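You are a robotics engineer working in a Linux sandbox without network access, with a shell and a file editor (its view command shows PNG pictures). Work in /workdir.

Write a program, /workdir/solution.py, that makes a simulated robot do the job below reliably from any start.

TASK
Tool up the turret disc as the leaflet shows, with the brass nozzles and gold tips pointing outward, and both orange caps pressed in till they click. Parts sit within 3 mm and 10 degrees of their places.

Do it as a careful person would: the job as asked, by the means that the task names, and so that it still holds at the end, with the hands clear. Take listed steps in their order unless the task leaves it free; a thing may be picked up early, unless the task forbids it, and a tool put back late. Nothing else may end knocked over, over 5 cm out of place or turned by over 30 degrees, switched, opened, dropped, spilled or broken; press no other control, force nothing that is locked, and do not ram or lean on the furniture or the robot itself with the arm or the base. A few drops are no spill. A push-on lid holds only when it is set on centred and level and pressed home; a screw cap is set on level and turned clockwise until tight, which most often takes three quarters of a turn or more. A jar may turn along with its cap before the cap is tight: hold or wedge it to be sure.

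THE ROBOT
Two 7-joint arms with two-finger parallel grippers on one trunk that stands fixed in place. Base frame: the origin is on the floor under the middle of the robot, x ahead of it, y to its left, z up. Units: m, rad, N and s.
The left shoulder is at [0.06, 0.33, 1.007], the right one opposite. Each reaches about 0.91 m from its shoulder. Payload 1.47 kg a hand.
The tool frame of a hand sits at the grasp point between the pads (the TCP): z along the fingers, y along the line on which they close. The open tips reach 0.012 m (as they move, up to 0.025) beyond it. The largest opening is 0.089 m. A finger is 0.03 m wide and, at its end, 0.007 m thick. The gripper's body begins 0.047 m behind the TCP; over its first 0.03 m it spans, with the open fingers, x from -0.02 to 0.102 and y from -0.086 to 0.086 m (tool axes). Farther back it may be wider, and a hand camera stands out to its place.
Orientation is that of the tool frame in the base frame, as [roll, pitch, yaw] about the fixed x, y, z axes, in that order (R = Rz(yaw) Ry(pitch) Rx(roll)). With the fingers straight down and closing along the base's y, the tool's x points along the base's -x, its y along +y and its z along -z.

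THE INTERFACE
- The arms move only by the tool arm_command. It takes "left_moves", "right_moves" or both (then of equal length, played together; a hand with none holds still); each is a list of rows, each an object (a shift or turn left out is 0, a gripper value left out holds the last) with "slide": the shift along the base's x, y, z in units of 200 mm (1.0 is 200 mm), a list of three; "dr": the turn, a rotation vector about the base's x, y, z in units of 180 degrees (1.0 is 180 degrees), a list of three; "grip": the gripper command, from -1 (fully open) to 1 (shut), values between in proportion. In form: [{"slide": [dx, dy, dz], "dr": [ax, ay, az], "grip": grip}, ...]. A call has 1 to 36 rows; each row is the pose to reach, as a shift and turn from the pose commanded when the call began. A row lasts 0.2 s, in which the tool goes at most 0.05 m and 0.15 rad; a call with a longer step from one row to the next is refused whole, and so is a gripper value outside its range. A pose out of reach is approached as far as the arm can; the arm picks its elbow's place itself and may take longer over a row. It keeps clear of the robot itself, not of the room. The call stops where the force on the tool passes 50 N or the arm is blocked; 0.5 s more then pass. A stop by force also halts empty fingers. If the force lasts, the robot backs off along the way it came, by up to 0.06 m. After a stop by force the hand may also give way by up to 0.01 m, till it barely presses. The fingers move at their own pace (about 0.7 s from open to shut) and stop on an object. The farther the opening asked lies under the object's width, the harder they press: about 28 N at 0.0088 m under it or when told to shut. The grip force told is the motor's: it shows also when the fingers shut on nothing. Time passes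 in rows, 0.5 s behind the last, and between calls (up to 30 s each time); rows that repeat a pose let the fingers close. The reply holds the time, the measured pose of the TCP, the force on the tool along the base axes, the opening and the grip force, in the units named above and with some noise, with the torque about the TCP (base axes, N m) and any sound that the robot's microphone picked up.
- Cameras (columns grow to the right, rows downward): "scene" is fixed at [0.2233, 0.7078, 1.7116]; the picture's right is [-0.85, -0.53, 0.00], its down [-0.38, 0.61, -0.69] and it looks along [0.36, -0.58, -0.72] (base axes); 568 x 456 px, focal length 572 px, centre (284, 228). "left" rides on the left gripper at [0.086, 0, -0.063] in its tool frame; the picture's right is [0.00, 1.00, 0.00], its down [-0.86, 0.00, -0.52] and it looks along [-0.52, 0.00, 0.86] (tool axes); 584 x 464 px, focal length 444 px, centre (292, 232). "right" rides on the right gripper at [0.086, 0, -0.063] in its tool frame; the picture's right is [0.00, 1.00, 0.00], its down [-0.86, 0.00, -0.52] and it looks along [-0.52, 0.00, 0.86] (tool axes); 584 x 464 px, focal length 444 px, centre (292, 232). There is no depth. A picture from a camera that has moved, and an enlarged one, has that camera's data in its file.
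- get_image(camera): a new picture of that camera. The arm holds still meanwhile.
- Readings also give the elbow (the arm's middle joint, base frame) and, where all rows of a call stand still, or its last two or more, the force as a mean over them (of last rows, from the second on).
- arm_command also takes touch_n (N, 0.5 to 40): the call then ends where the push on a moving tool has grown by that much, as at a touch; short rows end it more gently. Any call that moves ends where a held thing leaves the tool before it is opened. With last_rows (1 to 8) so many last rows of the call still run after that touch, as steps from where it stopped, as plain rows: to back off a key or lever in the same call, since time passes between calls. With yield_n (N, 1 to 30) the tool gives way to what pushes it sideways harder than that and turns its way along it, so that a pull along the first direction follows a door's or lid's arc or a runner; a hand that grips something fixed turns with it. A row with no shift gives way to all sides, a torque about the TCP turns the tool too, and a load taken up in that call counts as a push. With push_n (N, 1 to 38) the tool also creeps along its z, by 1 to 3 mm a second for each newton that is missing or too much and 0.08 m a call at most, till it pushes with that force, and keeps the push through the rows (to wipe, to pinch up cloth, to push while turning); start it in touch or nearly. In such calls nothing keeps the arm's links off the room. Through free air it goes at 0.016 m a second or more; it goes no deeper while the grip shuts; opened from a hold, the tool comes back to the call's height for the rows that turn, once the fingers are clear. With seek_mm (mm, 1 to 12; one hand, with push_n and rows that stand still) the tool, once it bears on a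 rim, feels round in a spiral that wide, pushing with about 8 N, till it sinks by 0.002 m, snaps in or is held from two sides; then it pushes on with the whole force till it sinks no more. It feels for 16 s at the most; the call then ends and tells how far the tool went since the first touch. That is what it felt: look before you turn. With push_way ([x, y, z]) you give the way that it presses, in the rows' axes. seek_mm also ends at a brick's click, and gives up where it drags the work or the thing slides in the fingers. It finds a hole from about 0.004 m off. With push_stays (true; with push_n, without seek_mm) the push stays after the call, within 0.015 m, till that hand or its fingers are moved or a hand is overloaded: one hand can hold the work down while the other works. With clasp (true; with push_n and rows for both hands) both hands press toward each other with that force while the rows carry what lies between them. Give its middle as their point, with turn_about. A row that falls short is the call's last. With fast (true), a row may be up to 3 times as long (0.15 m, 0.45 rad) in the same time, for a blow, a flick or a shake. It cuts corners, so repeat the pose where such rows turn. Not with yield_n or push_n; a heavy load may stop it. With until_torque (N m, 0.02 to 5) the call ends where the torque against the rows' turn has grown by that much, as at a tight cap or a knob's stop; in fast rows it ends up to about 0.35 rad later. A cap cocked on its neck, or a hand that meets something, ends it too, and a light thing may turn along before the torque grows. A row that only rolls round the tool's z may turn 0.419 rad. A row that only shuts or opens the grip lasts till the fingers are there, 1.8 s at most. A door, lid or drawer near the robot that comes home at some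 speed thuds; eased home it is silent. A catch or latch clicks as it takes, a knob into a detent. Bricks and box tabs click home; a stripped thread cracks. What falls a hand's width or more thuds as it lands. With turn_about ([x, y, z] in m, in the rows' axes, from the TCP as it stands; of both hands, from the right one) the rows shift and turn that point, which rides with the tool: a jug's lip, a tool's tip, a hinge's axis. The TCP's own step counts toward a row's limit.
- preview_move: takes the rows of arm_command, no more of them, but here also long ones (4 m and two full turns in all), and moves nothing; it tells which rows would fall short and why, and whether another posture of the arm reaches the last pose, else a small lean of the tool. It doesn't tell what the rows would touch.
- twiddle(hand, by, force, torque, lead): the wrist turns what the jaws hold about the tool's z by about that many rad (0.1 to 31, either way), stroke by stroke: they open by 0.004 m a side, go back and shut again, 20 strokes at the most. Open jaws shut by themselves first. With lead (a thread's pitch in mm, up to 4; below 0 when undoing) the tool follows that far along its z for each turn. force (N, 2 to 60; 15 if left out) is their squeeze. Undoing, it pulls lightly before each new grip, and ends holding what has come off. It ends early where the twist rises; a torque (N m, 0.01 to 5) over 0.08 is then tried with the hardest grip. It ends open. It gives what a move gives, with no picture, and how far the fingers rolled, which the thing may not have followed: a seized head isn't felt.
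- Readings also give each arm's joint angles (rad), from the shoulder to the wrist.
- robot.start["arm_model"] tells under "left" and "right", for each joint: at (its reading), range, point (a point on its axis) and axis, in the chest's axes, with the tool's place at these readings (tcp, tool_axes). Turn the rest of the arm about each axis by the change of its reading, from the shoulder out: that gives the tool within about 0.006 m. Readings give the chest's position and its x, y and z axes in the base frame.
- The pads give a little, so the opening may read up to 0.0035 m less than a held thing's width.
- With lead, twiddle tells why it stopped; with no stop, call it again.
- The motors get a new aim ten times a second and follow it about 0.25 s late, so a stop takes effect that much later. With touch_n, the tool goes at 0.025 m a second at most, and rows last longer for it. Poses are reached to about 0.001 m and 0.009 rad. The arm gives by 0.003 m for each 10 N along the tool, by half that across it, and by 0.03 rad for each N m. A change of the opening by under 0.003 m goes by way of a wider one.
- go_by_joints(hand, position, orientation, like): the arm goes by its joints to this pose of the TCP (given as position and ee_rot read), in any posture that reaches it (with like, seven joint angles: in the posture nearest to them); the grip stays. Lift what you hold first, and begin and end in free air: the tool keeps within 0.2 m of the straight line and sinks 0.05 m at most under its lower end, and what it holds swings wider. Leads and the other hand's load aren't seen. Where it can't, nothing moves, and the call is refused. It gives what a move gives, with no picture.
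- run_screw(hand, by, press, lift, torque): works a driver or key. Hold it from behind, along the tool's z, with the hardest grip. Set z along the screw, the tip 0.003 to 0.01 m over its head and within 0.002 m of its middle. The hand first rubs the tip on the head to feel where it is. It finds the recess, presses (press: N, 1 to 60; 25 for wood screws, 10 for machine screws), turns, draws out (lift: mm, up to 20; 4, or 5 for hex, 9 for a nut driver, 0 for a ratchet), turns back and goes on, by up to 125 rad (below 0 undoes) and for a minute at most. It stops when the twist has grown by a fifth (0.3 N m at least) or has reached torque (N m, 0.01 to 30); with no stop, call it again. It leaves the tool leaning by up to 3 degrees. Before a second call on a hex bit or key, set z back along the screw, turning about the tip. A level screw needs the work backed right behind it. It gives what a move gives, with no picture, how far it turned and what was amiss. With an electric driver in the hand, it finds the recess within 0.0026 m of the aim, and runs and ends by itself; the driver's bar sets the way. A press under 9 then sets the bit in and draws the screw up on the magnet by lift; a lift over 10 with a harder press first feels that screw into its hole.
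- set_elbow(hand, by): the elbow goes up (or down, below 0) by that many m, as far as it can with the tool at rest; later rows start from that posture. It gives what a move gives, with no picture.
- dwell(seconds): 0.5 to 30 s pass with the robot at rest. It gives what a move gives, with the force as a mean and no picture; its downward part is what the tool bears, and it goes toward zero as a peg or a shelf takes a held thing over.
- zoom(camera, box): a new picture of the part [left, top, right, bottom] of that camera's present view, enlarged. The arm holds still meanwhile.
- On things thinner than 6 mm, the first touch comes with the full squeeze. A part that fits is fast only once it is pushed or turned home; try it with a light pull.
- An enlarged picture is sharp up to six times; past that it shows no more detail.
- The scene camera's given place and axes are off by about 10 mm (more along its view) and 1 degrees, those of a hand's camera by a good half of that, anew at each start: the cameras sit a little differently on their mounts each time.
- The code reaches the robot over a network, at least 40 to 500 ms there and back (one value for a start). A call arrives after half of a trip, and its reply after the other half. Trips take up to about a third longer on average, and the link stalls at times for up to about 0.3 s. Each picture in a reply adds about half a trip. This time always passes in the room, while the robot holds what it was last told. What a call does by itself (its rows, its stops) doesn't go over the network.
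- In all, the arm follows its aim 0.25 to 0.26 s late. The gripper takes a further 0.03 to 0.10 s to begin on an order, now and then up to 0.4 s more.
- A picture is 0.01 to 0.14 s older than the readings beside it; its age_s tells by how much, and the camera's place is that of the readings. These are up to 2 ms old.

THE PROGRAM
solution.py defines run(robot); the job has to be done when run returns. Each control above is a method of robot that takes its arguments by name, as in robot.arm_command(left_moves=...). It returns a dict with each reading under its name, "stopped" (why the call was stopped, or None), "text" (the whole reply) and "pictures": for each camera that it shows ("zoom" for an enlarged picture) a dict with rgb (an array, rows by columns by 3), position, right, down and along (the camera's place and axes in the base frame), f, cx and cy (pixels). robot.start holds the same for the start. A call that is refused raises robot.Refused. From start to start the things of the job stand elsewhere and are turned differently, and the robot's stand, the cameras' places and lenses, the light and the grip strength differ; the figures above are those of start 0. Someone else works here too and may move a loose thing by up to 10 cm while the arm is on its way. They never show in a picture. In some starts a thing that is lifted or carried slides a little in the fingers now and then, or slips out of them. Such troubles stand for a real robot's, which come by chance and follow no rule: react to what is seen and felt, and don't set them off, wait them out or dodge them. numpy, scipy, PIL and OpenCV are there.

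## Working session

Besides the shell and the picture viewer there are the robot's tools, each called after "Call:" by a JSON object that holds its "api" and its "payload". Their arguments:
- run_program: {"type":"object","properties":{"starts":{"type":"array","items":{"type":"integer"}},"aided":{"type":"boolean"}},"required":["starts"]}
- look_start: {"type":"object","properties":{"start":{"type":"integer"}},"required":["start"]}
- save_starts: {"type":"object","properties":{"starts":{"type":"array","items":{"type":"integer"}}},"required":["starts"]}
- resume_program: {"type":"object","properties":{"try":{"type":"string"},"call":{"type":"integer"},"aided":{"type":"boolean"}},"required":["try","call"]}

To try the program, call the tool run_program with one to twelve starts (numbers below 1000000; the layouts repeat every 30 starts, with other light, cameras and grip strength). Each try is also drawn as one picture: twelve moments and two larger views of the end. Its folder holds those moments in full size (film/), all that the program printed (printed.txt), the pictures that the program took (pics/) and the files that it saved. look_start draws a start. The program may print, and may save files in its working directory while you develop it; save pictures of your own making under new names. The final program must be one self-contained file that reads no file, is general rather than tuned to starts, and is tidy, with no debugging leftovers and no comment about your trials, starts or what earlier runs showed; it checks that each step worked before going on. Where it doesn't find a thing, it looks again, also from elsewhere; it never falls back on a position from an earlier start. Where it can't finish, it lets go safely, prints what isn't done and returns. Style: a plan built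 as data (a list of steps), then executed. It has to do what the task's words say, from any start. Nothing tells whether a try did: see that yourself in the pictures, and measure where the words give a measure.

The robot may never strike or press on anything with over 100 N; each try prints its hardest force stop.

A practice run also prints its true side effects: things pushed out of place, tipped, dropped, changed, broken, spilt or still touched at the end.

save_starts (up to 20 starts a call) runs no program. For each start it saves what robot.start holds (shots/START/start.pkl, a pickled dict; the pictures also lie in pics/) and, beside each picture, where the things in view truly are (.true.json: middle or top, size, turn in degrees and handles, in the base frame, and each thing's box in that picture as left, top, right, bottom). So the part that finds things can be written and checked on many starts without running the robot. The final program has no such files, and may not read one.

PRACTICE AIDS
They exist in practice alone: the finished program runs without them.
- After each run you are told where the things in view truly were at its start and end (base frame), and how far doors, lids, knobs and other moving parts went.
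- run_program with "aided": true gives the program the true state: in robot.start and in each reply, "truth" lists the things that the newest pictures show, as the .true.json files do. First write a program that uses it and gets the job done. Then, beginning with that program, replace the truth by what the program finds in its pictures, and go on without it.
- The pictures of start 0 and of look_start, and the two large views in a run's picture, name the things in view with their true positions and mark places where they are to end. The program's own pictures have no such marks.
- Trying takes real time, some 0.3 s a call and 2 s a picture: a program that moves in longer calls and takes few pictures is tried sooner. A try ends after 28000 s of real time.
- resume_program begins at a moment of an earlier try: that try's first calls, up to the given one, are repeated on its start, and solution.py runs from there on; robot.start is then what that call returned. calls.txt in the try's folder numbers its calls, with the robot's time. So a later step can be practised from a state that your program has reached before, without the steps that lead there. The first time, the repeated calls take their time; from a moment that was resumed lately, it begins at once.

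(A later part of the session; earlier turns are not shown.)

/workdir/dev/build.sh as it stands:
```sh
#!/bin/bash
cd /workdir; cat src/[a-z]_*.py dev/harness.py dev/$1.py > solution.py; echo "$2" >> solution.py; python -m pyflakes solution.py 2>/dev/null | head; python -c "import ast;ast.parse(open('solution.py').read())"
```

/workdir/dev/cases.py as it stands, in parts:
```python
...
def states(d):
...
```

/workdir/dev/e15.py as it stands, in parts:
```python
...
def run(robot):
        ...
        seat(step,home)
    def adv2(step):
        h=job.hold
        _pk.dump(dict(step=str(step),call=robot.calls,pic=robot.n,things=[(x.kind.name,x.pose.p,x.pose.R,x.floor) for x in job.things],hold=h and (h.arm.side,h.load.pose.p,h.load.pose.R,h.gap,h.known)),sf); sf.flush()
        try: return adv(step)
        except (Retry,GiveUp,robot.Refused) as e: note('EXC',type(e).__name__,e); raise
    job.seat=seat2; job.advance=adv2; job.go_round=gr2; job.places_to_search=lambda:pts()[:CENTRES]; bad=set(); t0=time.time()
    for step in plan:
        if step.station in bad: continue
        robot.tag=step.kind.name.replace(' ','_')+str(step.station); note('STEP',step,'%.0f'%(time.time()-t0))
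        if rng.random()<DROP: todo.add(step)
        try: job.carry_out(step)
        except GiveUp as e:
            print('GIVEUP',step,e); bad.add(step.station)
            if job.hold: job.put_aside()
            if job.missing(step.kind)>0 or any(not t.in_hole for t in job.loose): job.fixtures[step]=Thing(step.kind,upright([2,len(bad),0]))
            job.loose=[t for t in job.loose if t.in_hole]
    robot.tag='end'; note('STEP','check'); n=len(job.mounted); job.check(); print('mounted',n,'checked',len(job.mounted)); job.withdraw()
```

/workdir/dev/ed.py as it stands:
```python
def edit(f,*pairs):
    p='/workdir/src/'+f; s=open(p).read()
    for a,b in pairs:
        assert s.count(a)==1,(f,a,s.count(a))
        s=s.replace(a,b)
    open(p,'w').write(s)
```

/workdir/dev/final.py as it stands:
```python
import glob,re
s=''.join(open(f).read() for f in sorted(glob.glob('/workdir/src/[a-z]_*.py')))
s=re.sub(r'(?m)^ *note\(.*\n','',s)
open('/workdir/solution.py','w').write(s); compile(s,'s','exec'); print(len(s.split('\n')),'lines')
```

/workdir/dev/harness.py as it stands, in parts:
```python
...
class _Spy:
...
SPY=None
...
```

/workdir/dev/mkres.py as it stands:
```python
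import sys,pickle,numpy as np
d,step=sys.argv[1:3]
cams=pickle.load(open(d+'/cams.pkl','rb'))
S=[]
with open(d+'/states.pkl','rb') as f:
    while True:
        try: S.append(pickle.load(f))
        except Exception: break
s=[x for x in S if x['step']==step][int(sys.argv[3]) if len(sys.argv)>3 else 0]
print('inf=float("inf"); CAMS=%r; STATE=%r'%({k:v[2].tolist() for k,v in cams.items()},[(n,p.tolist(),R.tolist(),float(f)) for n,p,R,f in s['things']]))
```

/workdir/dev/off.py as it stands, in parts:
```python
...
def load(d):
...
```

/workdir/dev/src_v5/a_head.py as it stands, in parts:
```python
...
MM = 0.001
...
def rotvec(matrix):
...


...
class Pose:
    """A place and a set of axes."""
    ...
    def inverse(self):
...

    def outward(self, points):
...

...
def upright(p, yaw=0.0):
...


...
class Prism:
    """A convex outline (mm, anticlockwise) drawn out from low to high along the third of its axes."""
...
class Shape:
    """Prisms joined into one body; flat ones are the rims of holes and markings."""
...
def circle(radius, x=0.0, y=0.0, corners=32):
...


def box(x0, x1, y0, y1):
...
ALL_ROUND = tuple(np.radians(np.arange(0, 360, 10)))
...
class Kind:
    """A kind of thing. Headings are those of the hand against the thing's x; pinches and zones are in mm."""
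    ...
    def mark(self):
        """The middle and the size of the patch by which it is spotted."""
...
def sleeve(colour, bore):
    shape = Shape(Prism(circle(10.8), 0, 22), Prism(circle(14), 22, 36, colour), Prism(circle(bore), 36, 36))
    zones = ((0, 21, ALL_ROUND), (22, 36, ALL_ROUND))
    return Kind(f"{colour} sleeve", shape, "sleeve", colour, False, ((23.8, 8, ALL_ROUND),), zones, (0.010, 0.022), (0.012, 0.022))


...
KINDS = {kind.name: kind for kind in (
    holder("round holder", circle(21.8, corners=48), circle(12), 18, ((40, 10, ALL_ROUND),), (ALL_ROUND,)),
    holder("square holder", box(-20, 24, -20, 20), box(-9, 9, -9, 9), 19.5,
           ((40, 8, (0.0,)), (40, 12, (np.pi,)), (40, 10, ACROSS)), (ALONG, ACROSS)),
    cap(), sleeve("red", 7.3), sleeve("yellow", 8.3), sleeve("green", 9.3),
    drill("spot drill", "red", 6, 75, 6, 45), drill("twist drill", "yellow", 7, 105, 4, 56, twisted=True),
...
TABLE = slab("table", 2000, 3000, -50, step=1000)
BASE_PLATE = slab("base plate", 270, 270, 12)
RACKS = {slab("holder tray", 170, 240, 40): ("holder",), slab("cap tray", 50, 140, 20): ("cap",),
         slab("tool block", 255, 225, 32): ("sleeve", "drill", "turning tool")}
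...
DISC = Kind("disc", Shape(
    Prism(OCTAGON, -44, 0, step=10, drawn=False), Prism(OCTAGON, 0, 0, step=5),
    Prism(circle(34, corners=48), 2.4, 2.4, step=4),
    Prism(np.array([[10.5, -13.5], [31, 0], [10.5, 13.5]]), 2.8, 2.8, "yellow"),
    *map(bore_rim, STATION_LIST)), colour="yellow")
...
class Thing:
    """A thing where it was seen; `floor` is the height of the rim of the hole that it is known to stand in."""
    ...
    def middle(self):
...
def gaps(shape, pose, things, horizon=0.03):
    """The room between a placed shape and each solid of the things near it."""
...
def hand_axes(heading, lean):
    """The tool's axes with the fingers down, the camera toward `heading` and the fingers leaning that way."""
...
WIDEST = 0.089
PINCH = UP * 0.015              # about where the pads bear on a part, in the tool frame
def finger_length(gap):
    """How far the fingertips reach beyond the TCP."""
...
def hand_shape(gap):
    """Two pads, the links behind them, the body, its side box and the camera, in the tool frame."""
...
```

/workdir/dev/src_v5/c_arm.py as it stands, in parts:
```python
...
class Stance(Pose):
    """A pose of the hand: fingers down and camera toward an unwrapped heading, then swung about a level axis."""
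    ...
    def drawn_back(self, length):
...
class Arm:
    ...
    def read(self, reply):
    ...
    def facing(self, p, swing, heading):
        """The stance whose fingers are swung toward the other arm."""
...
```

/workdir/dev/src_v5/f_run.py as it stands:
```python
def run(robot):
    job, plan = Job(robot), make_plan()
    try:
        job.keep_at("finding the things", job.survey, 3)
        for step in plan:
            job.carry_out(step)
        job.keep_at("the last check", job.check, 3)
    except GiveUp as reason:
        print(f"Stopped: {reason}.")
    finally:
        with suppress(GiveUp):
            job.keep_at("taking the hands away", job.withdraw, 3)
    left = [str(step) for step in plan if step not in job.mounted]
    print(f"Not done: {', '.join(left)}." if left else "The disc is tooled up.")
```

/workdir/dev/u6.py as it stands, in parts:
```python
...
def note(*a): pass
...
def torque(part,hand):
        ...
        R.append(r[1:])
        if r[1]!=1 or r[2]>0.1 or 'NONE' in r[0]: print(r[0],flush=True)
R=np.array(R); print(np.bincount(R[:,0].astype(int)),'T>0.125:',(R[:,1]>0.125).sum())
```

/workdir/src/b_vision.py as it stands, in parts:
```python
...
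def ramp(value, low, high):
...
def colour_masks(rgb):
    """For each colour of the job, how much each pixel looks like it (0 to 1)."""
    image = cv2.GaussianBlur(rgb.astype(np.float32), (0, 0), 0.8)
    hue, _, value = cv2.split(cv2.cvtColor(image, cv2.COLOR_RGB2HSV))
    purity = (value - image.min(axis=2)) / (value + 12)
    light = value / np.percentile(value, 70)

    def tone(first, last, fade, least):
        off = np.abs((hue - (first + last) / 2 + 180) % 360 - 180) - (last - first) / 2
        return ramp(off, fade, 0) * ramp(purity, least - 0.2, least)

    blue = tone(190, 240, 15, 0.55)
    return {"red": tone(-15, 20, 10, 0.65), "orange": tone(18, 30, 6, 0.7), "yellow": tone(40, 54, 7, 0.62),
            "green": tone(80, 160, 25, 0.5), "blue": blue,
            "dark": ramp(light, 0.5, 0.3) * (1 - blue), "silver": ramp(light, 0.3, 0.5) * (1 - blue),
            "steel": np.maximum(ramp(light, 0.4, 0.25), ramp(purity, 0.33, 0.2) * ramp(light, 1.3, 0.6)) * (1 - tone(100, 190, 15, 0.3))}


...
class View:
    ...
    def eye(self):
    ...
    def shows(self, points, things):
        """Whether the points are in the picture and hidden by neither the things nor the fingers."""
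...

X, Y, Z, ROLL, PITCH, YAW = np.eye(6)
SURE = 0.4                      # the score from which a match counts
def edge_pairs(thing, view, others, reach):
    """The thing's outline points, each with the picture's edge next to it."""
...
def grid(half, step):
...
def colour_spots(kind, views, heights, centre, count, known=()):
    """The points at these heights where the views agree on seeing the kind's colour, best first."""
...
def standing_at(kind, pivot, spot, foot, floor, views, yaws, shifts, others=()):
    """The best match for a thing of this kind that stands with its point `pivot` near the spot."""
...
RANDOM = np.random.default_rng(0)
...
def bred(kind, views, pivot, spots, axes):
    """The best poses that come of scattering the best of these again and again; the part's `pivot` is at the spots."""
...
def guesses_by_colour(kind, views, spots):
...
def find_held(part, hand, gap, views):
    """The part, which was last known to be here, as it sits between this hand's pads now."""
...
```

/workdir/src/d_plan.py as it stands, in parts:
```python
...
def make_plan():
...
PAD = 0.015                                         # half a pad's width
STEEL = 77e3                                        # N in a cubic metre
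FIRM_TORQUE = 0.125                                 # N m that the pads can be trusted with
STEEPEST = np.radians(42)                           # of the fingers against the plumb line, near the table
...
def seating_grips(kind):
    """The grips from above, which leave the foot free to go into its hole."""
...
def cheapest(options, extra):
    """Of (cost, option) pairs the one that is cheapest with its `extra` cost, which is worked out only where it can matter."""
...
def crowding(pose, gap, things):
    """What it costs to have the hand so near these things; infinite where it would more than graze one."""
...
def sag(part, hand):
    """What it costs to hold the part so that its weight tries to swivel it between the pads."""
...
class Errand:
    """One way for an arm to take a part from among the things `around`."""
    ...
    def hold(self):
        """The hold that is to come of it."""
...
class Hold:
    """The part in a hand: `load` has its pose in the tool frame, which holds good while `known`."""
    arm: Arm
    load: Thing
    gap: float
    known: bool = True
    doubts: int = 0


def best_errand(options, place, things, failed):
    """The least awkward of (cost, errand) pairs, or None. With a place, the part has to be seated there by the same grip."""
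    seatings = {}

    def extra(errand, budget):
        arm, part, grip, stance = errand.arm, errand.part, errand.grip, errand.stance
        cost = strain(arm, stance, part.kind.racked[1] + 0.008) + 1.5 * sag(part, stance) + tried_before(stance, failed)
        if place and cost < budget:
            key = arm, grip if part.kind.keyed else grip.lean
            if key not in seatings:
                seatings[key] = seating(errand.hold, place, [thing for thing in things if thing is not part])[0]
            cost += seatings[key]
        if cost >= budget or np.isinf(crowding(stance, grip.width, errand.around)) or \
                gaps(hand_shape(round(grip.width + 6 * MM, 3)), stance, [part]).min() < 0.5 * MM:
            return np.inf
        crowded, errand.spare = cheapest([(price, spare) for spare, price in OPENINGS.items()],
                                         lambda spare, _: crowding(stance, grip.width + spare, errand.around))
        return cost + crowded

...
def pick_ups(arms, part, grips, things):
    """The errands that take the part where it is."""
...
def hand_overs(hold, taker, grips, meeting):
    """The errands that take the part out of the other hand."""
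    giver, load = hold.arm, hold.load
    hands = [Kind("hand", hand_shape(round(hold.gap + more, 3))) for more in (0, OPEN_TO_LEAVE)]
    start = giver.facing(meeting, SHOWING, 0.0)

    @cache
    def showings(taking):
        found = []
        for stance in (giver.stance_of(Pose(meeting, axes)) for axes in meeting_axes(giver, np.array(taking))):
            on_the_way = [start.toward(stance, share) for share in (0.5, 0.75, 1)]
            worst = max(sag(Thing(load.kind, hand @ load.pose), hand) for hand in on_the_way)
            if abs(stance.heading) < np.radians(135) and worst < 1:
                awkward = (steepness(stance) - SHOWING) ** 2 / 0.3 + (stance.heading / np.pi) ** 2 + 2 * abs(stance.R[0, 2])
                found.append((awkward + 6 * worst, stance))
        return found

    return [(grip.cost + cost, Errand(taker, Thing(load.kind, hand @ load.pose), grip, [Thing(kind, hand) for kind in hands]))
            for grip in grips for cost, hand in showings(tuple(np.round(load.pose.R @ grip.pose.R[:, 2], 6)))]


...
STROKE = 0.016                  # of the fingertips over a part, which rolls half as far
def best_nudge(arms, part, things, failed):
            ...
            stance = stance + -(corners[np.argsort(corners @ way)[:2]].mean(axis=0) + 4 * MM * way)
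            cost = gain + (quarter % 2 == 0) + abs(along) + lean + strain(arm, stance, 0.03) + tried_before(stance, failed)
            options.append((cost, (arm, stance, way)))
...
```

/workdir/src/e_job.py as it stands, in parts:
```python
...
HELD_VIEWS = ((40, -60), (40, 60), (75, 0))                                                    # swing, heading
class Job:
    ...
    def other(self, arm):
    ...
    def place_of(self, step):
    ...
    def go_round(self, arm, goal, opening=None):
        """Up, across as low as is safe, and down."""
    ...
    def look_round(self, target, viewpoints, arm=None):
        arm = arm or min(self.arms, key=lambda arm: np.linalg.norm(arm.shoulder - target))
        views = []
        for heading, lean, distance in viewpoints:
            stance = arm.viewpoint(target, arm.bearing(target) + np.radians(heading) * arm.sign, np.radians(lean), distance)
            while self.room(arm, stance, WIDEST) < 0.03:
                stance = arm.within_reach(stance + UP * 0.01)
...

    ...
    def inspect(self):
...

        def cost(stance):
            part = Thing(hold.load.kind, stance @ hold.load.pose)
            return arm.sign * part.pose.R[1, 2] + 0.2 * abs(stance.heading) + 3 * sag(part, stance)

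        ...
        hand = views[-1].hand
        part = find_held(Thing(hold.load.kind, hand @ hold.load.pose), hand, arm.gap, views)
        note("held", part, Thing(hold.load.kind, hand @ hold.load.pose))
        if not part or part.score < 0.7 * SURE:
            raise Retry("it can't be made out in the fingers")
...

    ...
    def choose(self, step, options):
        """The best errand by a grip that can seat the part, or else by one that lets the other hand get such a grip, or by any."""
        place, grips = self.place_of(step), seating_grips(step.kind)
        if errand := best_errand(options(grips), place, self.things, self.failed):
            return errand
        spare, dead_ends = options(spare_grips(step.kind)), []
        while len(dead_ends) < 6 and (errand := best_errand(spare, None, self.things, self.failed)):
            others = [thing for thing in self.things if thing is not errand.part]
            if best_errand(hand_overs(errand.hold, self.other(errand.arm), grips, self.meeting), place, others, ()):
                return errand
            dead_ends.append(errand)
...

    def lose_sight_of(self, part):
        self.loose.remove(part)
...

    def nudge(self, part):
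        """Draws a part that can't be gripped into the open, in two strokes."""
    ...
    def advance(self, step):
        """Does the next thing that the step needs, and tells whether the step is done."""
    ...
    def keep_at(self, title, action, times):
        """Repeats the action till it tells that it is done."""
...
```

```bash
cd /workdir; export OMP_NUM_THREADS=1; python - <<'EOF'
s=open('dev/u6.py').read()
s=s.replace("worst=0\n","worst=0; T0=torque(part,e.stance) if e else 0; out+=' T0 %.3f g%.1f z%.0f'%(T0,e.grip.cost,e.grip.pose.outward(PINCH)[2]*1e3)\n",1)
s=s.replace("if r[1]!=1 or r[2]>0.1 or 'NONE' in r[0]: print","if True: print")
open('dev/u7.py','w').write(s)
EOF
timeout 575 python dev/u7.py 60 | grep -v -E "tilt 25 .* > l w4. a[0-9]+ SEAT" | cut -c1-150
```

```text
1 square tilt 90 T0 0.001 g1.5 z45 > l w40 a-90 [T 0.008 h 100/-0 s 45 x 0.00] > r w44 a10 SEAT 2s
3 square tilt 178 T0 0.001 g0.0 z11 > l w19 a-165 [T 0.026 h 9/-82 s 78 x 0.20] > r w40 a25 SEAT 2s
4 round  tilt 178 T0 0.004 g0.0 z17 > l w19 a180 [T 0.011 h 11/39 s 95 x 0.09] > r w44 a15 SEAT 4s
5 square tilt 178 T0 0.008 g0.0 z11 > l w19 a180 [T 0.016 h 6/74 s 95 x 0.02] > r w44 a10 SEAT 1s
6 round  tilt 90 T0 0.000 g1.5 z44 > l w44 a75 [T 0.000 h -80/3 s 38 x -0.00] > r w44 a10 SEAT 5s
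8 round  tilt 178 T0 0.002 g0.0 z17 > l w19 a180 [T 0.011 h 15/5 s 93 x 0.17] > r w44 a20 SEAT 3s
9 square tilt 90 T0 0.006 g1.5 z46 > l w44 a-105 [T 0.005 h 82/177 s 54 x -0.16] > r w40 a15 SEAT 1s
10 round  tilt 178 T0 0.000 g0.0 z17 > l w19 a180 [T 0.011 h 12/8 s 92 x 0.13] > r w44 a15 SEAT 2s
11 square tilt 90 T0 0.001 g1.5 z45 > l w40 a90 [T 0.006 h -75/-0 s 45 x 0.00] > r w44 a15 SEAT 1s
12 round  tilt 105 T0 0.014 g1.5 z41 > l w44 a-120 [T 0.014 h 107/-8 s 59 x -0.00] > r w44 a15 SEAT 2s
14 round  tilt 90 T0 0.004 g1.5 z45 > l w44 a90 [T 0.003 h -110/180 s 45 x -0.00] > r w44 a20 SEAT 2s
16 round  tilt 105 T0 0.005 g1.5 z43 > l w44 a-105 [T 0.005 h 111/-5 s 52 x -0.00] > r w44 a20 SEAT 3s
17 square tilt 178 T0 0.010 g0.0 z17 > l w19 a180 [T 0.013 h 10/-50 s 85 x 0.09] > r w44 a15 SEAT 1s
19 square tilt 105 T0 0.006 g1.5 z46 > l w44 a-105 [T 0.005 h 106/-4 s 52 x 0.00] > r w40 a15 SEAT 1s
21 square tilt 90 T0 0.001 g1.5 z45 > l w44 a90 [T 0.001 h -105/180 s 45 x 0.00] > r w40 a15 SEAT 1s
22 round  tilt 178 T0 0.004 g0.0 z17 > l w19 a180 [T 0.001 h 4/-64 s 84 x 0.07] > r w44 a15 SEAT 3s
23 square tilt 90 T0 0.002 g1.5 z44 > l w40 a75 [T 0.007 h -80/3 s 38 x -0.00] > r w44 a10 SEAT 2s
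24 round  tilt 90 T0 0.004 g1.5 z45 > l w44 a90 [T 0.003 h -80/10 s 46 x -0.00] > r w44 a10 SEAT 4s
25 square tilt 105 T0 0.008 g1.5 z46 > l w40 a-105 [T 0.002 h 82/177 s 54 x -0.16] > r w44 a15 SEAT 1s
27 square tilt 90 T0 0.149 g0.4 z15 > l w19 a90 [T 0.092 h -83/69 s 54 x -0.00] > r w40 a20 SEAT 4s
28 round  tilt 105 T0 0.004 g1.5 z45 > l w44 a90 [T 0.003 h -100/170 s 46 x 0.00] > r w44 a10 SEAT 3s
30 round  tilt 90 T0 0.006 g1.5 z43 > l w44 a-105 [T 0.005 h 111/-5 s 52 x 0.00] > r w44 a20 SEAT 3s
31 square tilt 105 T0 0.006 g1.5 z46 > l w44 a-105 [T 0.005 h 106/-4 s 52 x 0.00] > r w40 a15 SEAT 1s
34 round  tilt 90 T0 0.006 g1.5 z43 > l w44 a-105 [T 0.005 h 80/173 s 53 x -0.00] > r w44 a10 SEAT 4s
35 square tilt 90 T0 0.001 g1.5 z45 > l w44 a90 [T 0.001 h -80/-0 s 45 x 0.00] > r w40 a10 SEAT 2s
36 round  tilt 90 T0 0.006 g1.5 z43 > l w44 a-105 [T 0.005 h 111/-5 s 52 x 0.00] > r w44 a20 SEAT 3s
37 square tilt 90 T0 0.002 g1.5 z44 > l w40 a75 [T 0.007 h -80/3 s 38 x -0.00] > r w44 a10 SEAT 1s
38 round  tilt 90 T0 0.000 g1.5 z44 > l w44 a75 [T 0.000 h -106/176 s 38 x 0.00] > r w44 a15 SEAT 2s
40 round  tilt 105 T0 0.004 g1.5 z45 > l w44 a-90 [T 0.003 h 105/-0 s 45 x -0.00] > r w44 a15 SEAT 3s
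41 square tilt 105 T0 0.005 g1.5 z44 > l w44 a-120 [T 0.005 h 107/-8 s 59 x -0.00] > r w40 a15 SEAT 1s
42 round  tilt 90 T0 0.004 g1.5 z45 > l w44 a-90 [T 0.003 h 100/-0 s 45 x 0.00] > r w44 a10 SEAT 4s
43 square tilt 105 T0 0.007 g1.5 z47 > l w40 a-120 [T 0.013 h 113/-11 s 59 x 0.00] > r w44 a20 SEAT 1s
44 round  tilt 178 T0 0.003 g0.0 z17 > l w19 a180 [T 0.011 h 8/72 s 100 x 0.04] > r w44 a20 SEAT 3s
46 round  tilt 105 T0 0.002 g1.5 z44 > l w44 a-120 [T 0.001 h 60/-152 s 59 x 0.14] > r w44 a20 SEAT 3s
47 square tilt 90 T0 0.005 g1.5 z46 > l w40 a-105 [T 0.010 h 106/-4 s 52 x 0.00] > r w44 a15 SEAT 1s
48 round  tilt 90 T0 0.004 g1.5 z45 > l w44 a90 [T 0.003 h -80/10 s 46 x -0.00] > r w44 a10 SEAT 5s
49 square tilt 90 T0 0.001 g1.5 z45 > l w44 a90 [T 0.001 h -75/-0 s 45 x -0.00] > r w40 a15 SEAT 1s
50 round  tilt 178 T0 0.004 g0.0 z17 > l w19 a180 [T 0.011 h -2/-78 s 78 x 0.06] > r w44 a25 SEAT 2s
51 square tilt 90 T0 0.003 g1.5 z44 > l w44 a75 [T 0.002 h -106/176 s 38 x 0.00] > r w40 a15 SEAT 1s
53 square tilt 178 T0 0.002 g0.0 z11 > l w19 a180 [T 0.003 h 4/-64 s 84 x 0.07] > r w40 a15 SEAT 0s
54 round  tilt 90 T0 0.008 g1.5 z46 > l w44 a-105 [T 0.006 h 100/-3 s 52 x -0.00] > r w44 a10 SEAT 3s
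56 round  tilt 90 T0 0.004 g1.5 z45 > l w44 a-90 [T 0.003 h -90/0 s 45 x 0.00] > r w19 a180 [T 0.000 h -0/-90 s 97 x -0.00] > l w44 a15 SEAT 17s
57 square tilt 90 T0 0.161 g0.5 z12 > l w19 a105 [T 0.089 h -60/46 s 68 x -0.22] > r w40 a25 SEAT 3s
58 round  tilt 105 T0 0.001 g1.5 z44 > l w44 a-120 [T 0.001 h 101/14 s 61 x 0.00] > r w44 a10 SEAT 4s
59 square tilt 178 T0 0.003 g0.0 z17 > l w19 a180 [T 0.013 h 12/-22 s 88 x 0.13] > r w44 a15 SEAT 1s
[12 44  4] T>0.125: 0
```

```bash
cd /workdir; export OMP_NUM_THREADS=1; cat > /tmp/e.py <<'EOF'
exec(open('/workdir/dev/ed.py').read())
edit('e_job.py',
('''        """The best errand by a grip that can seat the part, or else by one that lets the other hand get such a grip, or by any."""
        place, grips = self.place_of(step), seating_grips(step.kind)
        if errand := best_errand(options(grips), place, self.things, self.failed):
            return errand
''','''        """The best errand by a grip that can seat the part, or else by one that leads on to such a grip, or by any."""
        if errand := best_errand(options(seating_grips(step.kind)), self.place_of(step), self.things, self.failed):
            return errand
'''),
('''            others = [thing for thing in self.things if thing is not errand.part]
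            if best_errand(hand_overs(errand.hold, self.other(errand.arm), grips, self.meeting), place, others, ()):
''','''            if self.leads_on(step, errand):
'''),
('''    def lose_sight_of(''','''    def leads_on(self, step, errand):
        """Whether the grip is firm and lets the other hand take the part over by one that can seat it."""
        onward = hand_overs(errand.hold, self.other(errand.arm), seating_grips(step.kind), self.meeting)
        others = [thing for thing in self.things if thing is not errand.part]
        return sag(errand.part, errand.stance) < 1 and best_errand(onward, self.place_of(step), others, ()) is not None

    def lose_sight_of('''))
EOF
python /tmp/e.py; timeout 400 python dev/u7.py 84 | grep -E "T0 0\.(0[5-9]|1)|LOOP|NONE|> .* > .* > |T>" | cut -c1-190
cat > dev/e18.py <<'EOF'
exec_marker=None
def resumed(robot,folder_cams,state):
    global SPY
    robot=SPY=_Spy(robot)
    st=dict(robot._r.dwell(seconds=0.5)); st['pictures']={s:robot._r.get_image(camera=s)['pictures'][s] for s in ('left','right')}
    robot.start=st; robot.last=st
    job=Job(robot)
    for a in job.arms: a.camera.mount=np.array(folder_cams[a.side])
    names={k.name:k for k in [*KINDS.values(),TABLE,BASE_PLATE,DISC,*RACKS]}
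    for n,p,R,fl in state:
        t=Thing(names[n],Pose(p,np.array(R)),fl)
        if n=='disc': job.disc=t
        elif not t.kind.stage: job.fixtures[t.kind]=t
        elif t.in_hole and np.linalg.norm((t.pose.p-job.disc.pose.p)[:2])<0.1: job.mounted[len(job.mounted)]=t
        else: job.loose.append(t)
    return robot,job
def run(robot):
    robot,job=resumed(robot,CAMS,STATE)
    step=[s for s in make_plan() if str(s)==STEP][0]
    try: job.keep_at(step,lambda:job.advance(step),16); print('done')
    except GiveUp as e: print(e)
EOF
python - <<'EOF'
import pickle
for n in (76,78,91):
    S=[]
    with open('/workdir/runs/028_start%d/states.pkl'%n,'rb') as f:
        while True:
            try: S.append(pickle.load(f))
            except Exception: break
    print(n,[(s['call'],bool(s['hold'])) for s in S if s['step']=='square holder at station 5'][:6])
EOF
```

```text
27 square tilt 90 T0 0.002 g1.5 z44 > l w40 a75 [T 0.008 h 90/0 s 53 x 0.00] > r w19 a180 [T 0.000 h -0/-90 s 97 x -0.00] > l w40 a15 SEAT 8s
33 square tilt 25 T0 0.004 g1.5 z46 > l w44 a30 [T 0.008 h 90/0 s 75 x 0.00] > r w19 a180 [T 0.087 h 38/142 s 85 x -0.15] > l w40 a20 SEAT 7s
39 square tilt 25 T0 0.001 g1.5 z42 > l w40 a15 [T 0.009 h 29/0 s 86 x -0.02] > r w19 a165 [T 0.082 h -14/-135 s 102 x -0.21] > l w40 a20 SEAT 16s
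45 square tilt 25 T0 0.001 g1.5 z41 > l w40 a30 [T 0.024 h 90/10 s 75 x -0.00] > r w19 a180 [T 0.016 h -7/-73 s 97 x 0.03] > l w40 a15 SEAT 11s
56 round  tilt 90 T0 0.004 g1.5 z45 > l w44 a-90 [T 0.003 h -90/0 s 45 x 0.00] > r w19 a180 [T 0.000 h -0/-90 s 97 x -0.00] > l w44 a15 SEAT 19s
57 square tilt 90 T0 0.001 g1.5 z45 > l w40 a90 [T 0.008 h 90/0 s 45 x 0.00] > r w19 a180 [T 0.000 h -0/-90 s 97 x -0.00] > l w40 a15 SEAT 8s
63 square tilt 90 T0 0.005 g1.5 z46 > l w40 a-105 [T 0.010 h -67/42 s 47 x 0.00] > r w19 a-150 [T 0.107 h 11/-64 s 104 x 0.25] > l w40 a15 SEAT 25s
69 square tilt 90 T0 0.001 g1.5 z45 > l w40 a90 [T 0.008 h 90/0 s 45 x 0.00] > r w19 a180 [T 0.000 h -0/-90 s 97 x -0.00] > l w40 a15 SEAT 7s
71 square tilt 25 T0 0.003 g1.5 z43 > l w44 a30 [T 0.007 h 90/0 s 75 x 0.00] > r w19 a180 [T 0.006 h -7/8 s 90 x 0.13] > l w40 a15 SEAT 6s
74 round  tilt 90 T0 0.004 g1.5 z45 > l w44 a90 [T 0.003 h 90/0 s 45 x 0.00] > r w19 a180 [T 0.002 h -6/36 s 86 x 0.11] > l w44 a15 SEAT 17s
75 square tilt 105 T0 0.012 g1.5 z47 > l w40 a-120 [T 0.012 h -90/90 s 45 x 0.00] > r w19 a-150 [T 0.092 h -36/-144 s 86 x 0.11] > l w40 a15 SEAT 15s
[15 58 11] T>0.125: 0
76 [(158, False), (168, True), (170, False), (187, False), (197, True), (208, True)]
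78 [(88, False), (97, True), (99, False), (116, False), (125, True), (136, True)]
91 [(165, False), (174, True), (176, False), (192, False), (201, True), (211, True)]
```

```bash
cd /workdir; export OMP_NUM_THREADS=1; dev/build.sh e18 "STEP='square holder at station 5'; $(python dev/mkres.py runs/028_start76 'square holder at station 5' 3)"; tail -c 200 solution.py; sed -n 185,189p runs/028_start76/calls.txt
```

```text
365964, 0.06312786221890165, 0.7637001994940305], [[0.7146018388704487, -0.6995314230847482, 0.0], [0.6995314230847484, 0.7146018388704488, 0.0], [0.0, 0.0, 0.9999999999999999]], 0.7957001994940305)]
185 681.6 s get_image
186 686.0 s arm_command
187 686.2 s get_image
188 721.7 s arm_command
189 723.4 s arm_command
```

Call:
{"api": "resume_program", "payload": {"try": "028_start76", "call": 187, "aided": true}}

```text
start 76: the program ran to its end; ended at 1077 s after 122 calls; force stops 0; side effects: none; picture: runs/029_start76/film.png
truly, at the start (base frame, m): round holder middle [0.598, 0.4, 0.781], turned 180.0 degrees; square holder middle [0.598, 0.318, 0.781], turned -90.0 degrees; round holder middle [0.598, 0.24, 0.781], turned 90.0 degrees; square holder middle [0.681, 0.4, 0.781], turned 180.0 degrees; round holder middle [0.683, 0.32, 0.781], turned 0.0 degrees; square holder middle [0.681, 0.24, 0.781], turned 180.0 degrees; spot drill middle [0.755, -0.245, 0.785], turned -90.0 degrees; yellow sleeve middle [0.585, -0.395, 0.768], turned -90.0 degrees; twist drill middle [0.755, -0.32, 0.8], turned -90.0 degrees; reamer middle [0.755, -0.395, 0.793], turned -90.0 degrees; roughing tool middle [0.663, -0.395, 0.79], turned 180.0 degrees; finishing tool middle [0.663, -0.245, 0.79], turned 180.0 degrees; chamfering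 tool middle [0.663, -0.32, 0.79], turned 180.0 degrees; blanking cap middle [0.8, 0.355, 0.762], turned 180.0 degrees; blanking cap middle [0.799, 0.285, 0.762], turned -177.0 degrees
truly, at the end (base frame, m): round holder middle [0.57, 0.0, 0.797], turned -179.0 degrees; square holder middle [0.752, 0.0, 0.797], turned 0.0 degrees; round holder middle [0.724, 0.063, 0.797], turned 45.0 degrees; square holder middle [0.595, 0.065, 0.797], turned 134.0 degrees; round holder middle [0.683, 0.32, 0.781], turned 0.0 degrees; square holder middle [0.681, 0.24, 0.781], turned 180.0 degrees; red sleeve middle [0.585, -0.32, 0.768], turned -90.0 degrees; spot drill middle [0.755, -0.245, 0.785], turned -90.0 degrees; yellow sleeve middle [0.585, -0.395, 0.768], turned -90.0 degrees; twist drill middle [0.755, -0.32, 0.8], turned -90.0 degrees; green sleeve middle [0.585, -0.245, 0.768], turned -90.0 degrees; reamer middle [0.755, -0.395, 0.793], turned -90.0 degrees; roughing tool middle [0.663, -0.395, 0.79], turned 180.0 degrees; finishing tool middle [0.663, -0.245, 0.79], turned 180.0 degrees; chamfering tool middle [0.663, -0.32, 0.79], turned 180.0 degrees; station list middle [0.97, -0.269, 0.873], turned -73.0 degrees
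square holder at station 5: it is no longer where it was seen
done
```

```bash
cd /workdir; grep -v -E "^  #|^loose|^slab" runs/029_start76/log.txt | cut -c1-170 | head -40
```

```text
errand ===== square holder at station 5 left [0.6075 0.3375 0.8006] tilt 89 head -55 lean 16 glean -105 spare 22 gcost 1.5 w 40.0
hover d [ 0.5  0.1 -0.2] rot [0. 0. 0.] s 0.62 TRUE [-1.3  0.2 -0.9] 103.0 90 (-104 89)
held d [-0.   1.   1.3] rot [ 1.9 -0.7  0.5] s 0.61 TRUE [ 0.1 -1.3 -0.8] 92.0 56 (92 57)
errand ===== square holder at station 5 right [ 0.6371 -0.0305  1.0863] tilt 147 head 42 lean 46 glean -150 spare 22 gcost 0.6 w 19.0
hover d [ 2.7 -1.4 -1.8] rot [0. 0. 0.] s 0.52 TRUE [-1.3  0.   0.3] 97.0 146 (96 147)
held d [-1.2 -1.7 -0. ] rot [ 0.4 -0.2 -0.7] s 0.66 TRUE [-0.7  0.9  0.5] 100.0 146 (99 146)
errand ===== square holder at station 5 left [0.6259 0.0114 1.0642] tilt 89 head -64 lean 104 glean 15 spare 22 gcost 0.0 w 40.0
hover d [ 0.6  0.4 -0.9] rot [0. 0. 0.] s 0.00 TRUE [-16.3 -16.2  -8.6] 165.0 115 (9 89)
held d [ 3.8  8.6 -2.3] rot [-106.5    9.7 -114. ] s 0.51 TRUE [-3.3  1.8  0.8] 139.0 124 (-42 124)
errand ===== square holder at station 5 left [0.6279 0.0213 1.0633] tilt 98 head -10 lean 96 glean -90 spare 22 gcost 1.5 w 44.0
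hover d [-1.1  0.7  0.4] rot [0. 0. 0.] s 0.39 TRUE [-0.4 -1.3  3.1] 149.0 99 (-38 98)
held d [0.  1.4 0.2] rot [  -0.  -116.2  136.8] s 0.61 TRUE [-4.3 -2.   0.4] -1.0 40 (-1 41)
errand ===== square holder at station 5 right [0.6003 0.0276 1.0205] tilt 51 head -1 lean 45 glean 25 spare 22 gcost 0.6 w 40.0
hover d [-2.7 -2.2 -0. ] rot [0. 0. 0.] s 0.80 TRUE [-0.3 -0.6  0.2] 18.0 50 (18 51)
held d [-2.7 -2.2  1.8] rot [-0.2 -0.  -0.9] s 0.63 TRUE [0.1 0.6 0.4] 19.0 54 (19 54)
down [-0.3  0.2  0.9]
seated d [ 0.   0.8 -0. ] rot [0.  0.  0.3] s 0.96 TRUE [-0.2  0.   0.3] 0.0 0 (-0 0)
```

```bash
cd /workdir; export OMP_NUM_THREADS=1; cat > /tmp/e.py <<'EOF'
exec(open('/workdir/dev/ed.py').read())
edit('d_plan.py',('FIRM_TORQUE = 0.125 ','FIRM_TORQUE = 0.075 '),('+ 1.5 * sag(part, stance)','+ 0.6 * sag(part, stance)'),('awkward + 6 * worst','awkward + 3 * worst'))
edit('e_job.py',('3 * sag(part, stance)','1.5 * sag(part, stance)'))
EOF
python /tmp/e.py; sed -i 's/+3\*sag/+1.5*sag/' dev/u6.py dev/u7.py; timeout 570 python dev/u7.py 150 | grep -E "T0 0\.(0[5-9]|1)|LOOP|NONE|> .* > .* > |T>" | cut -c1-230
```

```text
27 square tilt 90 T0 0.002 g1.5 z44 > l w40 a75 [T 0.008 h 90/0 s 53 x 0.00] > r w19 a180 [T 0.000 h -0/-90 s 97 x -0.00] > l w40 a15 SEAT 6s
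33 square tilt 25 T0 0.004 g1.5 z46 > l w44 a30 [T 0.007 h 59/-2 s 77 x 0.00] > r w19 a165 [T 0.026 h 13/136 s 86 x -0.24] > l w40 a15 SEAT 12s
39 square tilt 25 T0 0.001 g1.5 z42 > l w40 a15 [T 0.018 h 90/0 s 83 x 0.00] > r w19 a180 [T 0.000 h -0/-90 s 97 x -0.00] > l w40 a15 SEAT 28s
45 square tilt 25 T0 0.001 g1.5 z41 > l w40 a30 [T 0.024 h 90/10 s 75 x -0.00] > r w19 a180 [T 0.016 h -7/-73 s 97 x 0.03] > l w40 a15 SEAT 11s
56 round  tilt 90 T0 0.004 g1.5 z45 > l w44 a-90 [T 0.003 h -90/0 s 45 x 0.00] > r w19 a180 [T 0.000 h -0/-90 s 97 x -0.00] > l w44 a15 SEAT 21s
57 square tilt 90 T0 0.001 g1.5 z45 > l w40 a90 [T 0.008 h 90/0 s 45 x 0.00] > r w19 a180 [T 0.000 h -0/-90 s 97 x -0.00] > l w40 a15 SEAT 8s
63 square tilt 90 T0 0.005 g1.5 z46 > l w40 a-105 [T 0.010 h -101/-42 s 42 x 0.00] > r w19 a165 [T 0.027 h 8/-137 s 97 x -0.20] > l w40 a15 SEAT 68s
69 square tilt 90 T0 0.001 g1.5 z45 > l w40 a90 [T 0.008 h 90/0 s 45 x 0.00] > r w19 a180 [T 0.000 h -0/-90 s 97 x -0.00] > l w40 a15 SEAT 9s
71 square tilt 25 T0 0.003 g1.5 z43 > l w44 a30 [T 0.007 h 90/0 s 75 x 0.00] > r w19 a180 [T 0.006 h -7/8 s 90 x 0.13] > l w40 a15 SEAT 9s
74 round  tilt 90 T0 0.004 g1.5 z45 > l w44 a90 [T 0.003 h 90/0 s 45 x 0.00] > r w19 a180 [T 0.002 h -6/36 s 86 x 0.11] > l w44 a15 SEAT 23s
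75 square tilt 105 T0 0.012 g1.5 z47 > l w40 a-120 [T 0.012 h -90/-90 s 45 x 0.00] > r w19 a150 [T 0.026 h 5/-5 s 90 x -0.09] > l w40 a20 SEAT 52s
87 square tilt 105 T0 0.001 g1.5 z45 > l w40 a90 [T 0.008 h 90/0 s 45 x 0.00] > r w19 a180 [T 0.000 h -0/-90 s 97 x -0.00] > l w40 a15 SEAT 10s
92 round  tilt 90 T0 0.000 g1.5 z44 > l w44 a75 [T 0.000 h 90/0 s 53 x 0.00] > r w19 a180 [T 0.014 h -7/-73 s 97 x 0.03] > l w44 a15 SEAT 21s
99 square tilt 25 T0 0.006 g1.5 z44 > l w40 a30 [T 0.009 h 90/0 s 75 x -0.00] > r w19 a180 [T 0.000 h -0/-90 s 97 x -0.00] > l w40 a15 SEAT 11s
105 square tilt 90 T0 0.005 g1.5 z46 > l w40 a-105 [T 0.010 h -101/-42 s 42 x 0.00] > r w19 a165 [T 0.027 h 8/-137 s 97 x -0.20] > l w40 a15 SEAT 66s
111 square tilt 90 T0 0.005 g1.5 z46 > l w40 a-105 [T 0.011 h -71/51 s 49 x -0.00] > r w19 a-150 [T 0.036 h 6/138 s 83 x 0.12] > l w40 a25 SEAT 23s
123 square tilt 90 T0 0.005 g1.5 z46 > l w40 a-105 [T 0.010 h -101/-42 s 42 x 0.00] > r w19 a165 [T 0.027 h 8/-137 s 97 x -0.20] > l w40 a15 SEAT 71s
135 square tilt 90 T0 0.002 g1.5 z44 > l w40 a75 [T 0.008 h 90/0 s 53 x 0.00] > r w19 a180 [T 0.000 h -0/-90 s 97 x -0.00] > l w40 a15 SEAT 9s
141 square tilt 90 T0 0.005 g1.5 z46 > l w40 a-105 [T 0.010 h -101/-42 s 42 x 0.00] > r w19 a165 [T 0.027 h 8/-137 s 97 x -0.20] > l w40 a15 SEAT 65s
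[ 24 107  19] T>0.125: 0
```

```bash
cd /workdir; cp -r src dev/src_v6; python dev/final.py; awk 'length>130{print FILENAME":"FNR": "length": "$0}' src/*.py; python - <<'EOF'
import ast,collections,re
s=open('/workdir/solution.py').read(); t=ast.parse(s)
names=[n.name for n in ast.walk(t) if isinstance(n,(ast.FunctionDef,ast.ClassDef))]+[x.id for n in t.body if isinstance(n,ast.Assign) for tt in n.targets for x in ast.walk(tt) if isinstance(x,ast.Name)]
for n in names:
    if len(re.findall(r'\b'+n+r'\b',s))<2: print('unused',n)
attrs=collections.Counter(n.attr for n in ast.walk(t) if isinstance(n,ast.Attribute) and isinstance(n.ctx,ast.Load))
print({n.attr for n in ast.walk(t) if isinstance(n,ast.Attribute) and isinstance(n.ctx,ast.Store) and not attrs[n.attr]})
for f in ast.walk(t):
    if isinstance(f,ast.FunctionDef):
        st={n.id for n in ast.walk(f) if isinstance(n,ast.Name) and isinstance(n.ctx,ast.Store)}|{a.arg for a in f.args.args}
        ld={n.id for n in ast.walk(f) if isinstance(n,ast.Name) and isinstance(n.ctx,ast.Load)}
        if st-ld-{'_'}: print(f.name,st-ld-{'_'})
EOF
```

```text
1655 lines
src/a_head.py:218: 132:     shape = Shape(Prism(circle(8), 0, 12, "orange"), Prism(circle(15.7), 12, 15.5, "orange"), Prism(circle(10.8), 15, 28, "orange"))
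src/a_head.py:226: 131:     return Kind(f"{colour} sleeve", shape, "sleeve", colour, False, ((23.8, 8, ALL_ROUND),), zones, (0.010, 0.022), (0.012, 0.022))
src/a_head.py:231: 138:                   Prism(circle(radius - 0.2), 54, length - point, sharp=point < 2), Prism(circle(2), length - point, length, drawn=False))
src/a_head.py:258: 131:     return Kind(name, Shape(Prism(box(-length / 2, length / 2, -width / 2, width / 2), min(height, 0), max(height, 0), step=step)))
src/b_vision.py:24: 137:             "steel": np.maximum(ramp(light, 0.4, 0.25), ramp(purity, 0.33, 0.2) * ramp(light, 1.3, 0.6)) * (1 - tone(100, 190, 15, 0.3))}
src/b_vision.py:283: 133:     guesses = [standing_at(DISC, DISC.mark[0], spot, spot[2], -np.inf, views[:1], np.radians(range(0, 360, 5)), grid(8 * MM, 2 * MM))
src/b_vision.py:292: 142:     pairs = [edge_pairs(seen, view, (), 2) for seen, view in matches if seen.score > SURE and (disc.pose.inverse() @ seen.pose).R[0, 0] > 0.9]
src/b_vision.py:300: 132:     guess = standing_at(kind, np.zeros(3), centre, table, table, views, np.radians(range(0, 180, 3)), grid(24 * MM, 2 * MM), others)
src/b_vision.py:381: 131: GENERATIONS = ((60, 30, 14, 4, 4, 3), (24, 40, 8, 2.5, 3, 3), (12, 60, 5, 1.5, 1, 2), (6, 80, 3, 1, 0, 2), (4, 80, 1.5, 0.5, 0, 2))
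src/b_vision.py:405: 135:         yield from bred(kind, views, kind.mark[0], RANDOM.normal(spot, 2 * MM, (count, 3)), Rotation.random(count, RANDOM).as_matrix())
src/b_vision.py:447: 132:     guesses = [*guesses_by_colour(kind, views, colour_spots(kind, views, table + np.arange(0.004, 0.17, 0.005), centre, 10, known))]
src/c_arm.py:34: 132:         return Stance(*(a + share * (b - a) for a, b in ((self.p, goal.p), (self.heading, goal.heading), (self.swing, goal.swing))))
src/c_arm.py:112: 133:         rows = [{"slide": ((s.p - self.aim.p) / 0.2).tolist(), "dr": (rotvec(s.R @ self.aim.R.T) / np.pi).tolist()} for s in stances]
src/d_plan.py:51: 144:             pose = upright([0, 0, 0], heading) @ Pose([-back * MM, aside, low * MM], hand_axes(0, lean)) @ Pose([PAD, 0, -finger_length(width)])
src/d_plan.py:237: 131:         gain = 2 * np.sum(ramp(gaps(part.kind.shape, moved, around), 0.03, -0.005)) + 100 * max(beyond - 0.1, 0) + 10 * abs(beyond)
src/d_plan.py:247: 138:     return cheapest(options, lambda nudge, _: sum(crowding(nudge[1] + nudge[2] * gone, 0.0, around) for gone in (0, 1.5 * STROKE)) / 4)[1]
src/e_job.py:121: 134:         self.loose = found + [thing for thing in self.loose if all(np.linalg.norm(thing.middle - new.middle) > 0.025 for new in found)
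src/e_job.py:203: 151:             self.go_round(other, other.facing((stance @ hold.load.pose).outward(hold.load.kind.shape.middle), swing, heading).drawn_back(0.17), WIDEST)
src/e_job.py:250: 146:         errand = self.choose(step, lambda grips: [option for part in strays or parts for option in pick_ups(self.arms, part, grips, self.things)])
src/e_job.py:356: 148:             lowest = min((stance @ hold.load.pose).outward(hold.load.kind.shape.skin)[:, 2].min(), stance.outward(hand_shape(0.0).skin)[:, 2].min())
unused __matmul__
unused __str__
unused ROLL
unused PITCH
set()
let_go {'self'}
```

```bash
cd /workdir; cat > /tmp/e.py <<'EOF'
exec(open('/workdir/dev/ed.py').read())
edit('a_head.py',
('''    shape = Shape(Prism(circle(8), 0, 12, "orange"), Prism(circle(15.7), 12, 15.5, "orange"), Prism(circle(10.8), 15, 28, "orange"))
''','''    shape = Shape(Prism(circle(8), 0, 12, "orange"), Prism(circle(15.7), 12, 15.5, "orange"),
                  Prism(circle(10.8), 15, 28, "orange"))
'''),
('''    zones = ((0, 21, ALL_ROUND), (22, 36, ALL_ROUND))
    return Kind(f"{colour} sleeve", shape, "sleeve", colour, False, ((23.8, 8, ALL_ROUND),), zones, (0.010, 0.022), (0.012, 0.022))
''','''    pinches, zones = ((23.8, 8, ALL_ROUND),), ((0, 21, ALL_ROUND), (22, 36, ALL_ROUND))
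    return Kind(f"{colour} sleeve", shape, "sleeve", colour, False, pinches, zones, (0.010, 0.022), (0.012, 0.022))
'''),
('''                  Prism(circle(radius - 0.2), 54, length - point, sharp=point < 2), Prism(circle(2), length - point, length, drawn=False))
''','''                  Prism(circle(radius - 0.2), 54, length - point, sharp=point < 2),
                  Prism(circle(2), length - point, length, drawn=False))
'''),
('''    return Kind(name, Shape(Prism(box(-length / 2, length / 2, -width / 2, width / 2), min(height, 0), max(height, 0), step=step)))
''','''    outline = box(-length / 2, length / 2, -width / 2, width / 2)
    return Kind(name, Shape(Prism(outline, min(height, 0), max(height, 0), step=step)))
'''))
edit('b_vision.py',
('''    blue = tone(190, 240, 15, 0.55)
''','''    blue = tone(190, 240, 15, 0.55)
    dull = np.maximum(ramp(light, 0.4, 0.25), ramp(purity, 0.33, 0.2) * ramp(light, 1.3, 0.6))
'''),
('''"steel": np.maximum(ramp(light, 0.4, 0.25), ramp(purity, 0.33, 0.2) * ramp(light, 1.3, 0.6)) * (1''','''"steel": dull * (1'''),
('''X, Y, Z, ROLL, PITCH, YAW = np.eye(6)''','''X, Y, Z, YAW = np.eye(6)[[0, 1, 2, 5]]'''),
('''    guesses = [standing_at(DISC, DISC.mark[0], spot, spot[2], -np.inf, views[:1], np.radians(range(0, 360, 5)), grid(8 * MM, 2 * MM))
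''','''    yaws, shifts = np.radians(range(0, 360, 5)), grid(8 * MM, 2 * MM)
    guesses = [standing_at(DISC, DISC.mark[0], spot, spot[2], -np.inf, views[:1], yaws, shifts)
'''),
('''    pairs = [edge_pairs(seen, view, (), 2) for seen, view in matches if seen.score > SURE and (disc.pose.inverse() @ seen.pose).R[0, 0] > 0.9]
''','''    pairs = [edge_pairs(seen, view, (), 2) for seen, view in matches
             if seen.score > SURE and (disc.pose.inverse() @ seen.pose).R[0, 0] > 0.9]
'''),
('''    guess = standing_at(kind, np.zeros(3), centre, table, table, views, np.radians(range(0, 180, 3)), grid(24 * MM, 2 * MM), others)
''','''    yaws, shifts = np.radians(range(0, 180, 3)), grid(24 * MM, 2 * MM)
    guess = standing_at(kind, np.zeros(3), centre, table, table, views, yaws, shifts, others)
'''),
('''(12, 60, 5, 1.5, 1, 2), (6, 80''','''(12, 60, 5, 1.5, 1, 2),
               (6, 80'''),
('''        yield from bred(kind, views, kind.mark[0], RANDOM.normal(spot, 2 * MM, (count, 3)), Rotation.random(count, RANDOM).as_matrix())
''','''        axes = Rotation.random(count, RANDOM).as_matrix()
        yield from bred(kind, views, kind.mark[0], RANDOM.normal(spot, 2 * MM, (count, 3)), axes)
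'''),
('''    guesses = [*guesses_by_colour(kind, views, colour_spots(kind, views, table + np.arange(0.004, 0.17, 0.005), centre, 10, known))]
''','''    spots = colour_spots(kind, views, table + np.arange(0.004, 0.17, 0.005), centre, 10, known)
    guesses = list(guesses_by_colour(kind, views, spots))
'''))
edit('c_arm.py',
('''        return Stance(*(a + share * (b - a) for a, b in ((self.p, goal.p), (self.heading, goal.heading), (self.swing, goal.swing))))
''','''        ends = (self.p, goal.p), (self.heading, goal.heading), (self.swing, goal.swing)
        return Stance(*(a + share * (b - a) for a, b in ends))
'''),
('''        rows = [{"slide": ((s.p - self.aim.p) / 0.2).tolist(), "dr": (rotvec(s.R @ self.aim.R.T) / np.pi).tolist()} for s in stances]
''','''        rows = [{"slide": ((stance.p - self.aim.p) / 0.2).tolist(), "dr": (rotvec(stance.R @ self.aim.R.T) / np.pi).tolist()}
                for stance in stances]
'''))
edit('d_plan.py',
('''            pose = upright([0, 0, 0], heading) @ Pose([-back * MM, aside, low * MM], hand_axes(0, lean)) @ Pose([PAD, 0, -finger_length(width)])
''','''            corner = upright([0, 0, 0], heading) @ Pose([-back * MM, aside, low * MM], hand_axes(0, lean))
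            pose = corner @ Pose([PAD, 0, -finger_length(width)])
'''),
('''        gain = 2 * np.sum(ramp(gaps(part.kind.shape, moved, around), 0.03, -0.005)) + 100 * max(beyond - 0.1, 0) + 10 * abs(beyond)
''','''        hemmed_in = np.sum(ramp(gaps(part.kind.shape, moved, around), 0.03, -0.005))
        outcome = 2 * hemmed_in + 100 * max(beyond - 0.1, 0) + 10 * abs(beyond) + (quarter % 2 == 0)
'''),
('''cost = gain + (quarter % 2 == 0) + abs''','''cost = outcome + abs'''),
('''    return cheapest(options, lambda nudge, _: sum(crowding(nudge[1] + nudge[2] * gone, 0.0, around) for gone in (0, 1.5 * STROKE)) / 4)[1]
''','''
    def extra(nudge, _):
        _, stance, way = nudge
        return sum(crowding(stance + way * gone, 0.0, around) for gone in (0, 1.5 * STROKE)) / 4

    return cheapest(options, extra)[1]
'''))
edit('e_job.py',
('''        self.loose = found + [thing for thing in self.loose if all(np.linalg.norm(thing.middle - new.middle) > 0.025 for new in found)
                              and not all(view.shows(thing.middle[None], ())[0] for view in views)]
''','''        unseen = [thing for thing in self.loose if not all(view.shows(thing.middle[None], ())[0] for view in views)]
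        self.loose = found + [old for old in unseen if all(np.linalg.norm(old.middle - new.middle) > 0.025 for new in found)]
'''),
('''        views = []
        for swing, heading in np.radians(HELD_VIEWS):
            self.go_round(other, other.facing((stance @ hold.load.pose).outward(hold.load.kind.shape.middle), swing, heading).drawn_back(0.17), WIDEST)
''','''        views = []
        for swing, heading in np.radians(HELD_VIEWS):
            self.go_round(other, other.facing(hold.at(stance).middle, swing, heading).drawn_back(0.17), WIDEST)
'''),
('''            part = Thing(hold.load.kind, stance @ hold.load.pose)
            return arm.sign''','''            part = hold.at(stance)
            return arm.sign'''),
('''        part = find_held(Thing(hold.load.kind, hand @ hold.load.pose), hand, arm.gap, views)
        note("held", part, Thing(hold.load.kind, hand @ hold.load.pose))
''','''        part = find_held(hold.at(hand), hand, arm.gap, views)
        note("held", part, hold.at(hand))
'''),
('''        errand = self.choose(step, lambda grips: [option for part in strays or parts for option in pick_ups(self.arms, part, grips, self.things)])
''','''        errand = self.choose(step, lambda grips: [option for part in strays or parts
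                                                  for option in pick_ups(self.arms, part, grips, self.things)])
'''),
('''            lowest = min((stance @ hold.load.pose).outward(hold.load.kind.shape.skin)[:, 2].min(), stance.outward(hand_shape(0.0).skin)[:, 2].min())
''','''            lowest = np.vstack([hold.at(stance).skin, stance.outward(hand_shape(0.0).skin)])[:, 2].min()
'''))
edit('d_plan.py',
('''    doubts: int = 0
''','''    doubts: int = 0

    def at(self, hand):
        """The part with the hand in this pose."""
        return Thing(self.load.kind, hand @ self.load.pose)
'''),
('sag(Thing(load.kind, hand @ load.pose), hand)','sag(hold.at(hand), hand)'),
('Errand(taker, Thing(load.kind, hand @ load.pose), grip,','Errand(taker, hold.at(hand), grip,'),
('''    giver, load = hold.arm, hold.load
''','''    giver = hold.arm
'''),
('np.round(load.pose.R @','np.round(hold.load.pose.R @'))
edit('f_run.py',('''    except GiveUp as reason:
        print(f"Stopped: {reason}.")
    finally:
        with suppress(GiveUp):
            job.keep_at("taking the hands away", job.withdraw, 3)
''','''    except Exception as reason:
        print(f"Stopped: {reason}.")
    with suppress(GiveUp):
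        job.keep_at("taking the hands away", job.withdraw, 3)
'''))
EOF
python /tmp/e.py; python dev/final.py; awk 'length>130{print FILENAME":"FNR": "length}' src/*.py
cat > dev/e19.py <<'EOF'
EOF
python - <<'EOF'
s=open('/workdir/dev/e15.py').read()
s=s.replace("        if step.station in bad: continue\n","        if step.station in bad or (ONLY and step.kind.stage not in ONLY): continue\n")
open('/workdir/dev/e15.py','w').write(s)
EOF
rm -f dev/e19.py runs/026_*/pics.pkl; dev/build.sh e15 "SEED=1; DROP=0.85; ONLY=('holder',)"
```

```text
1678 lines
```

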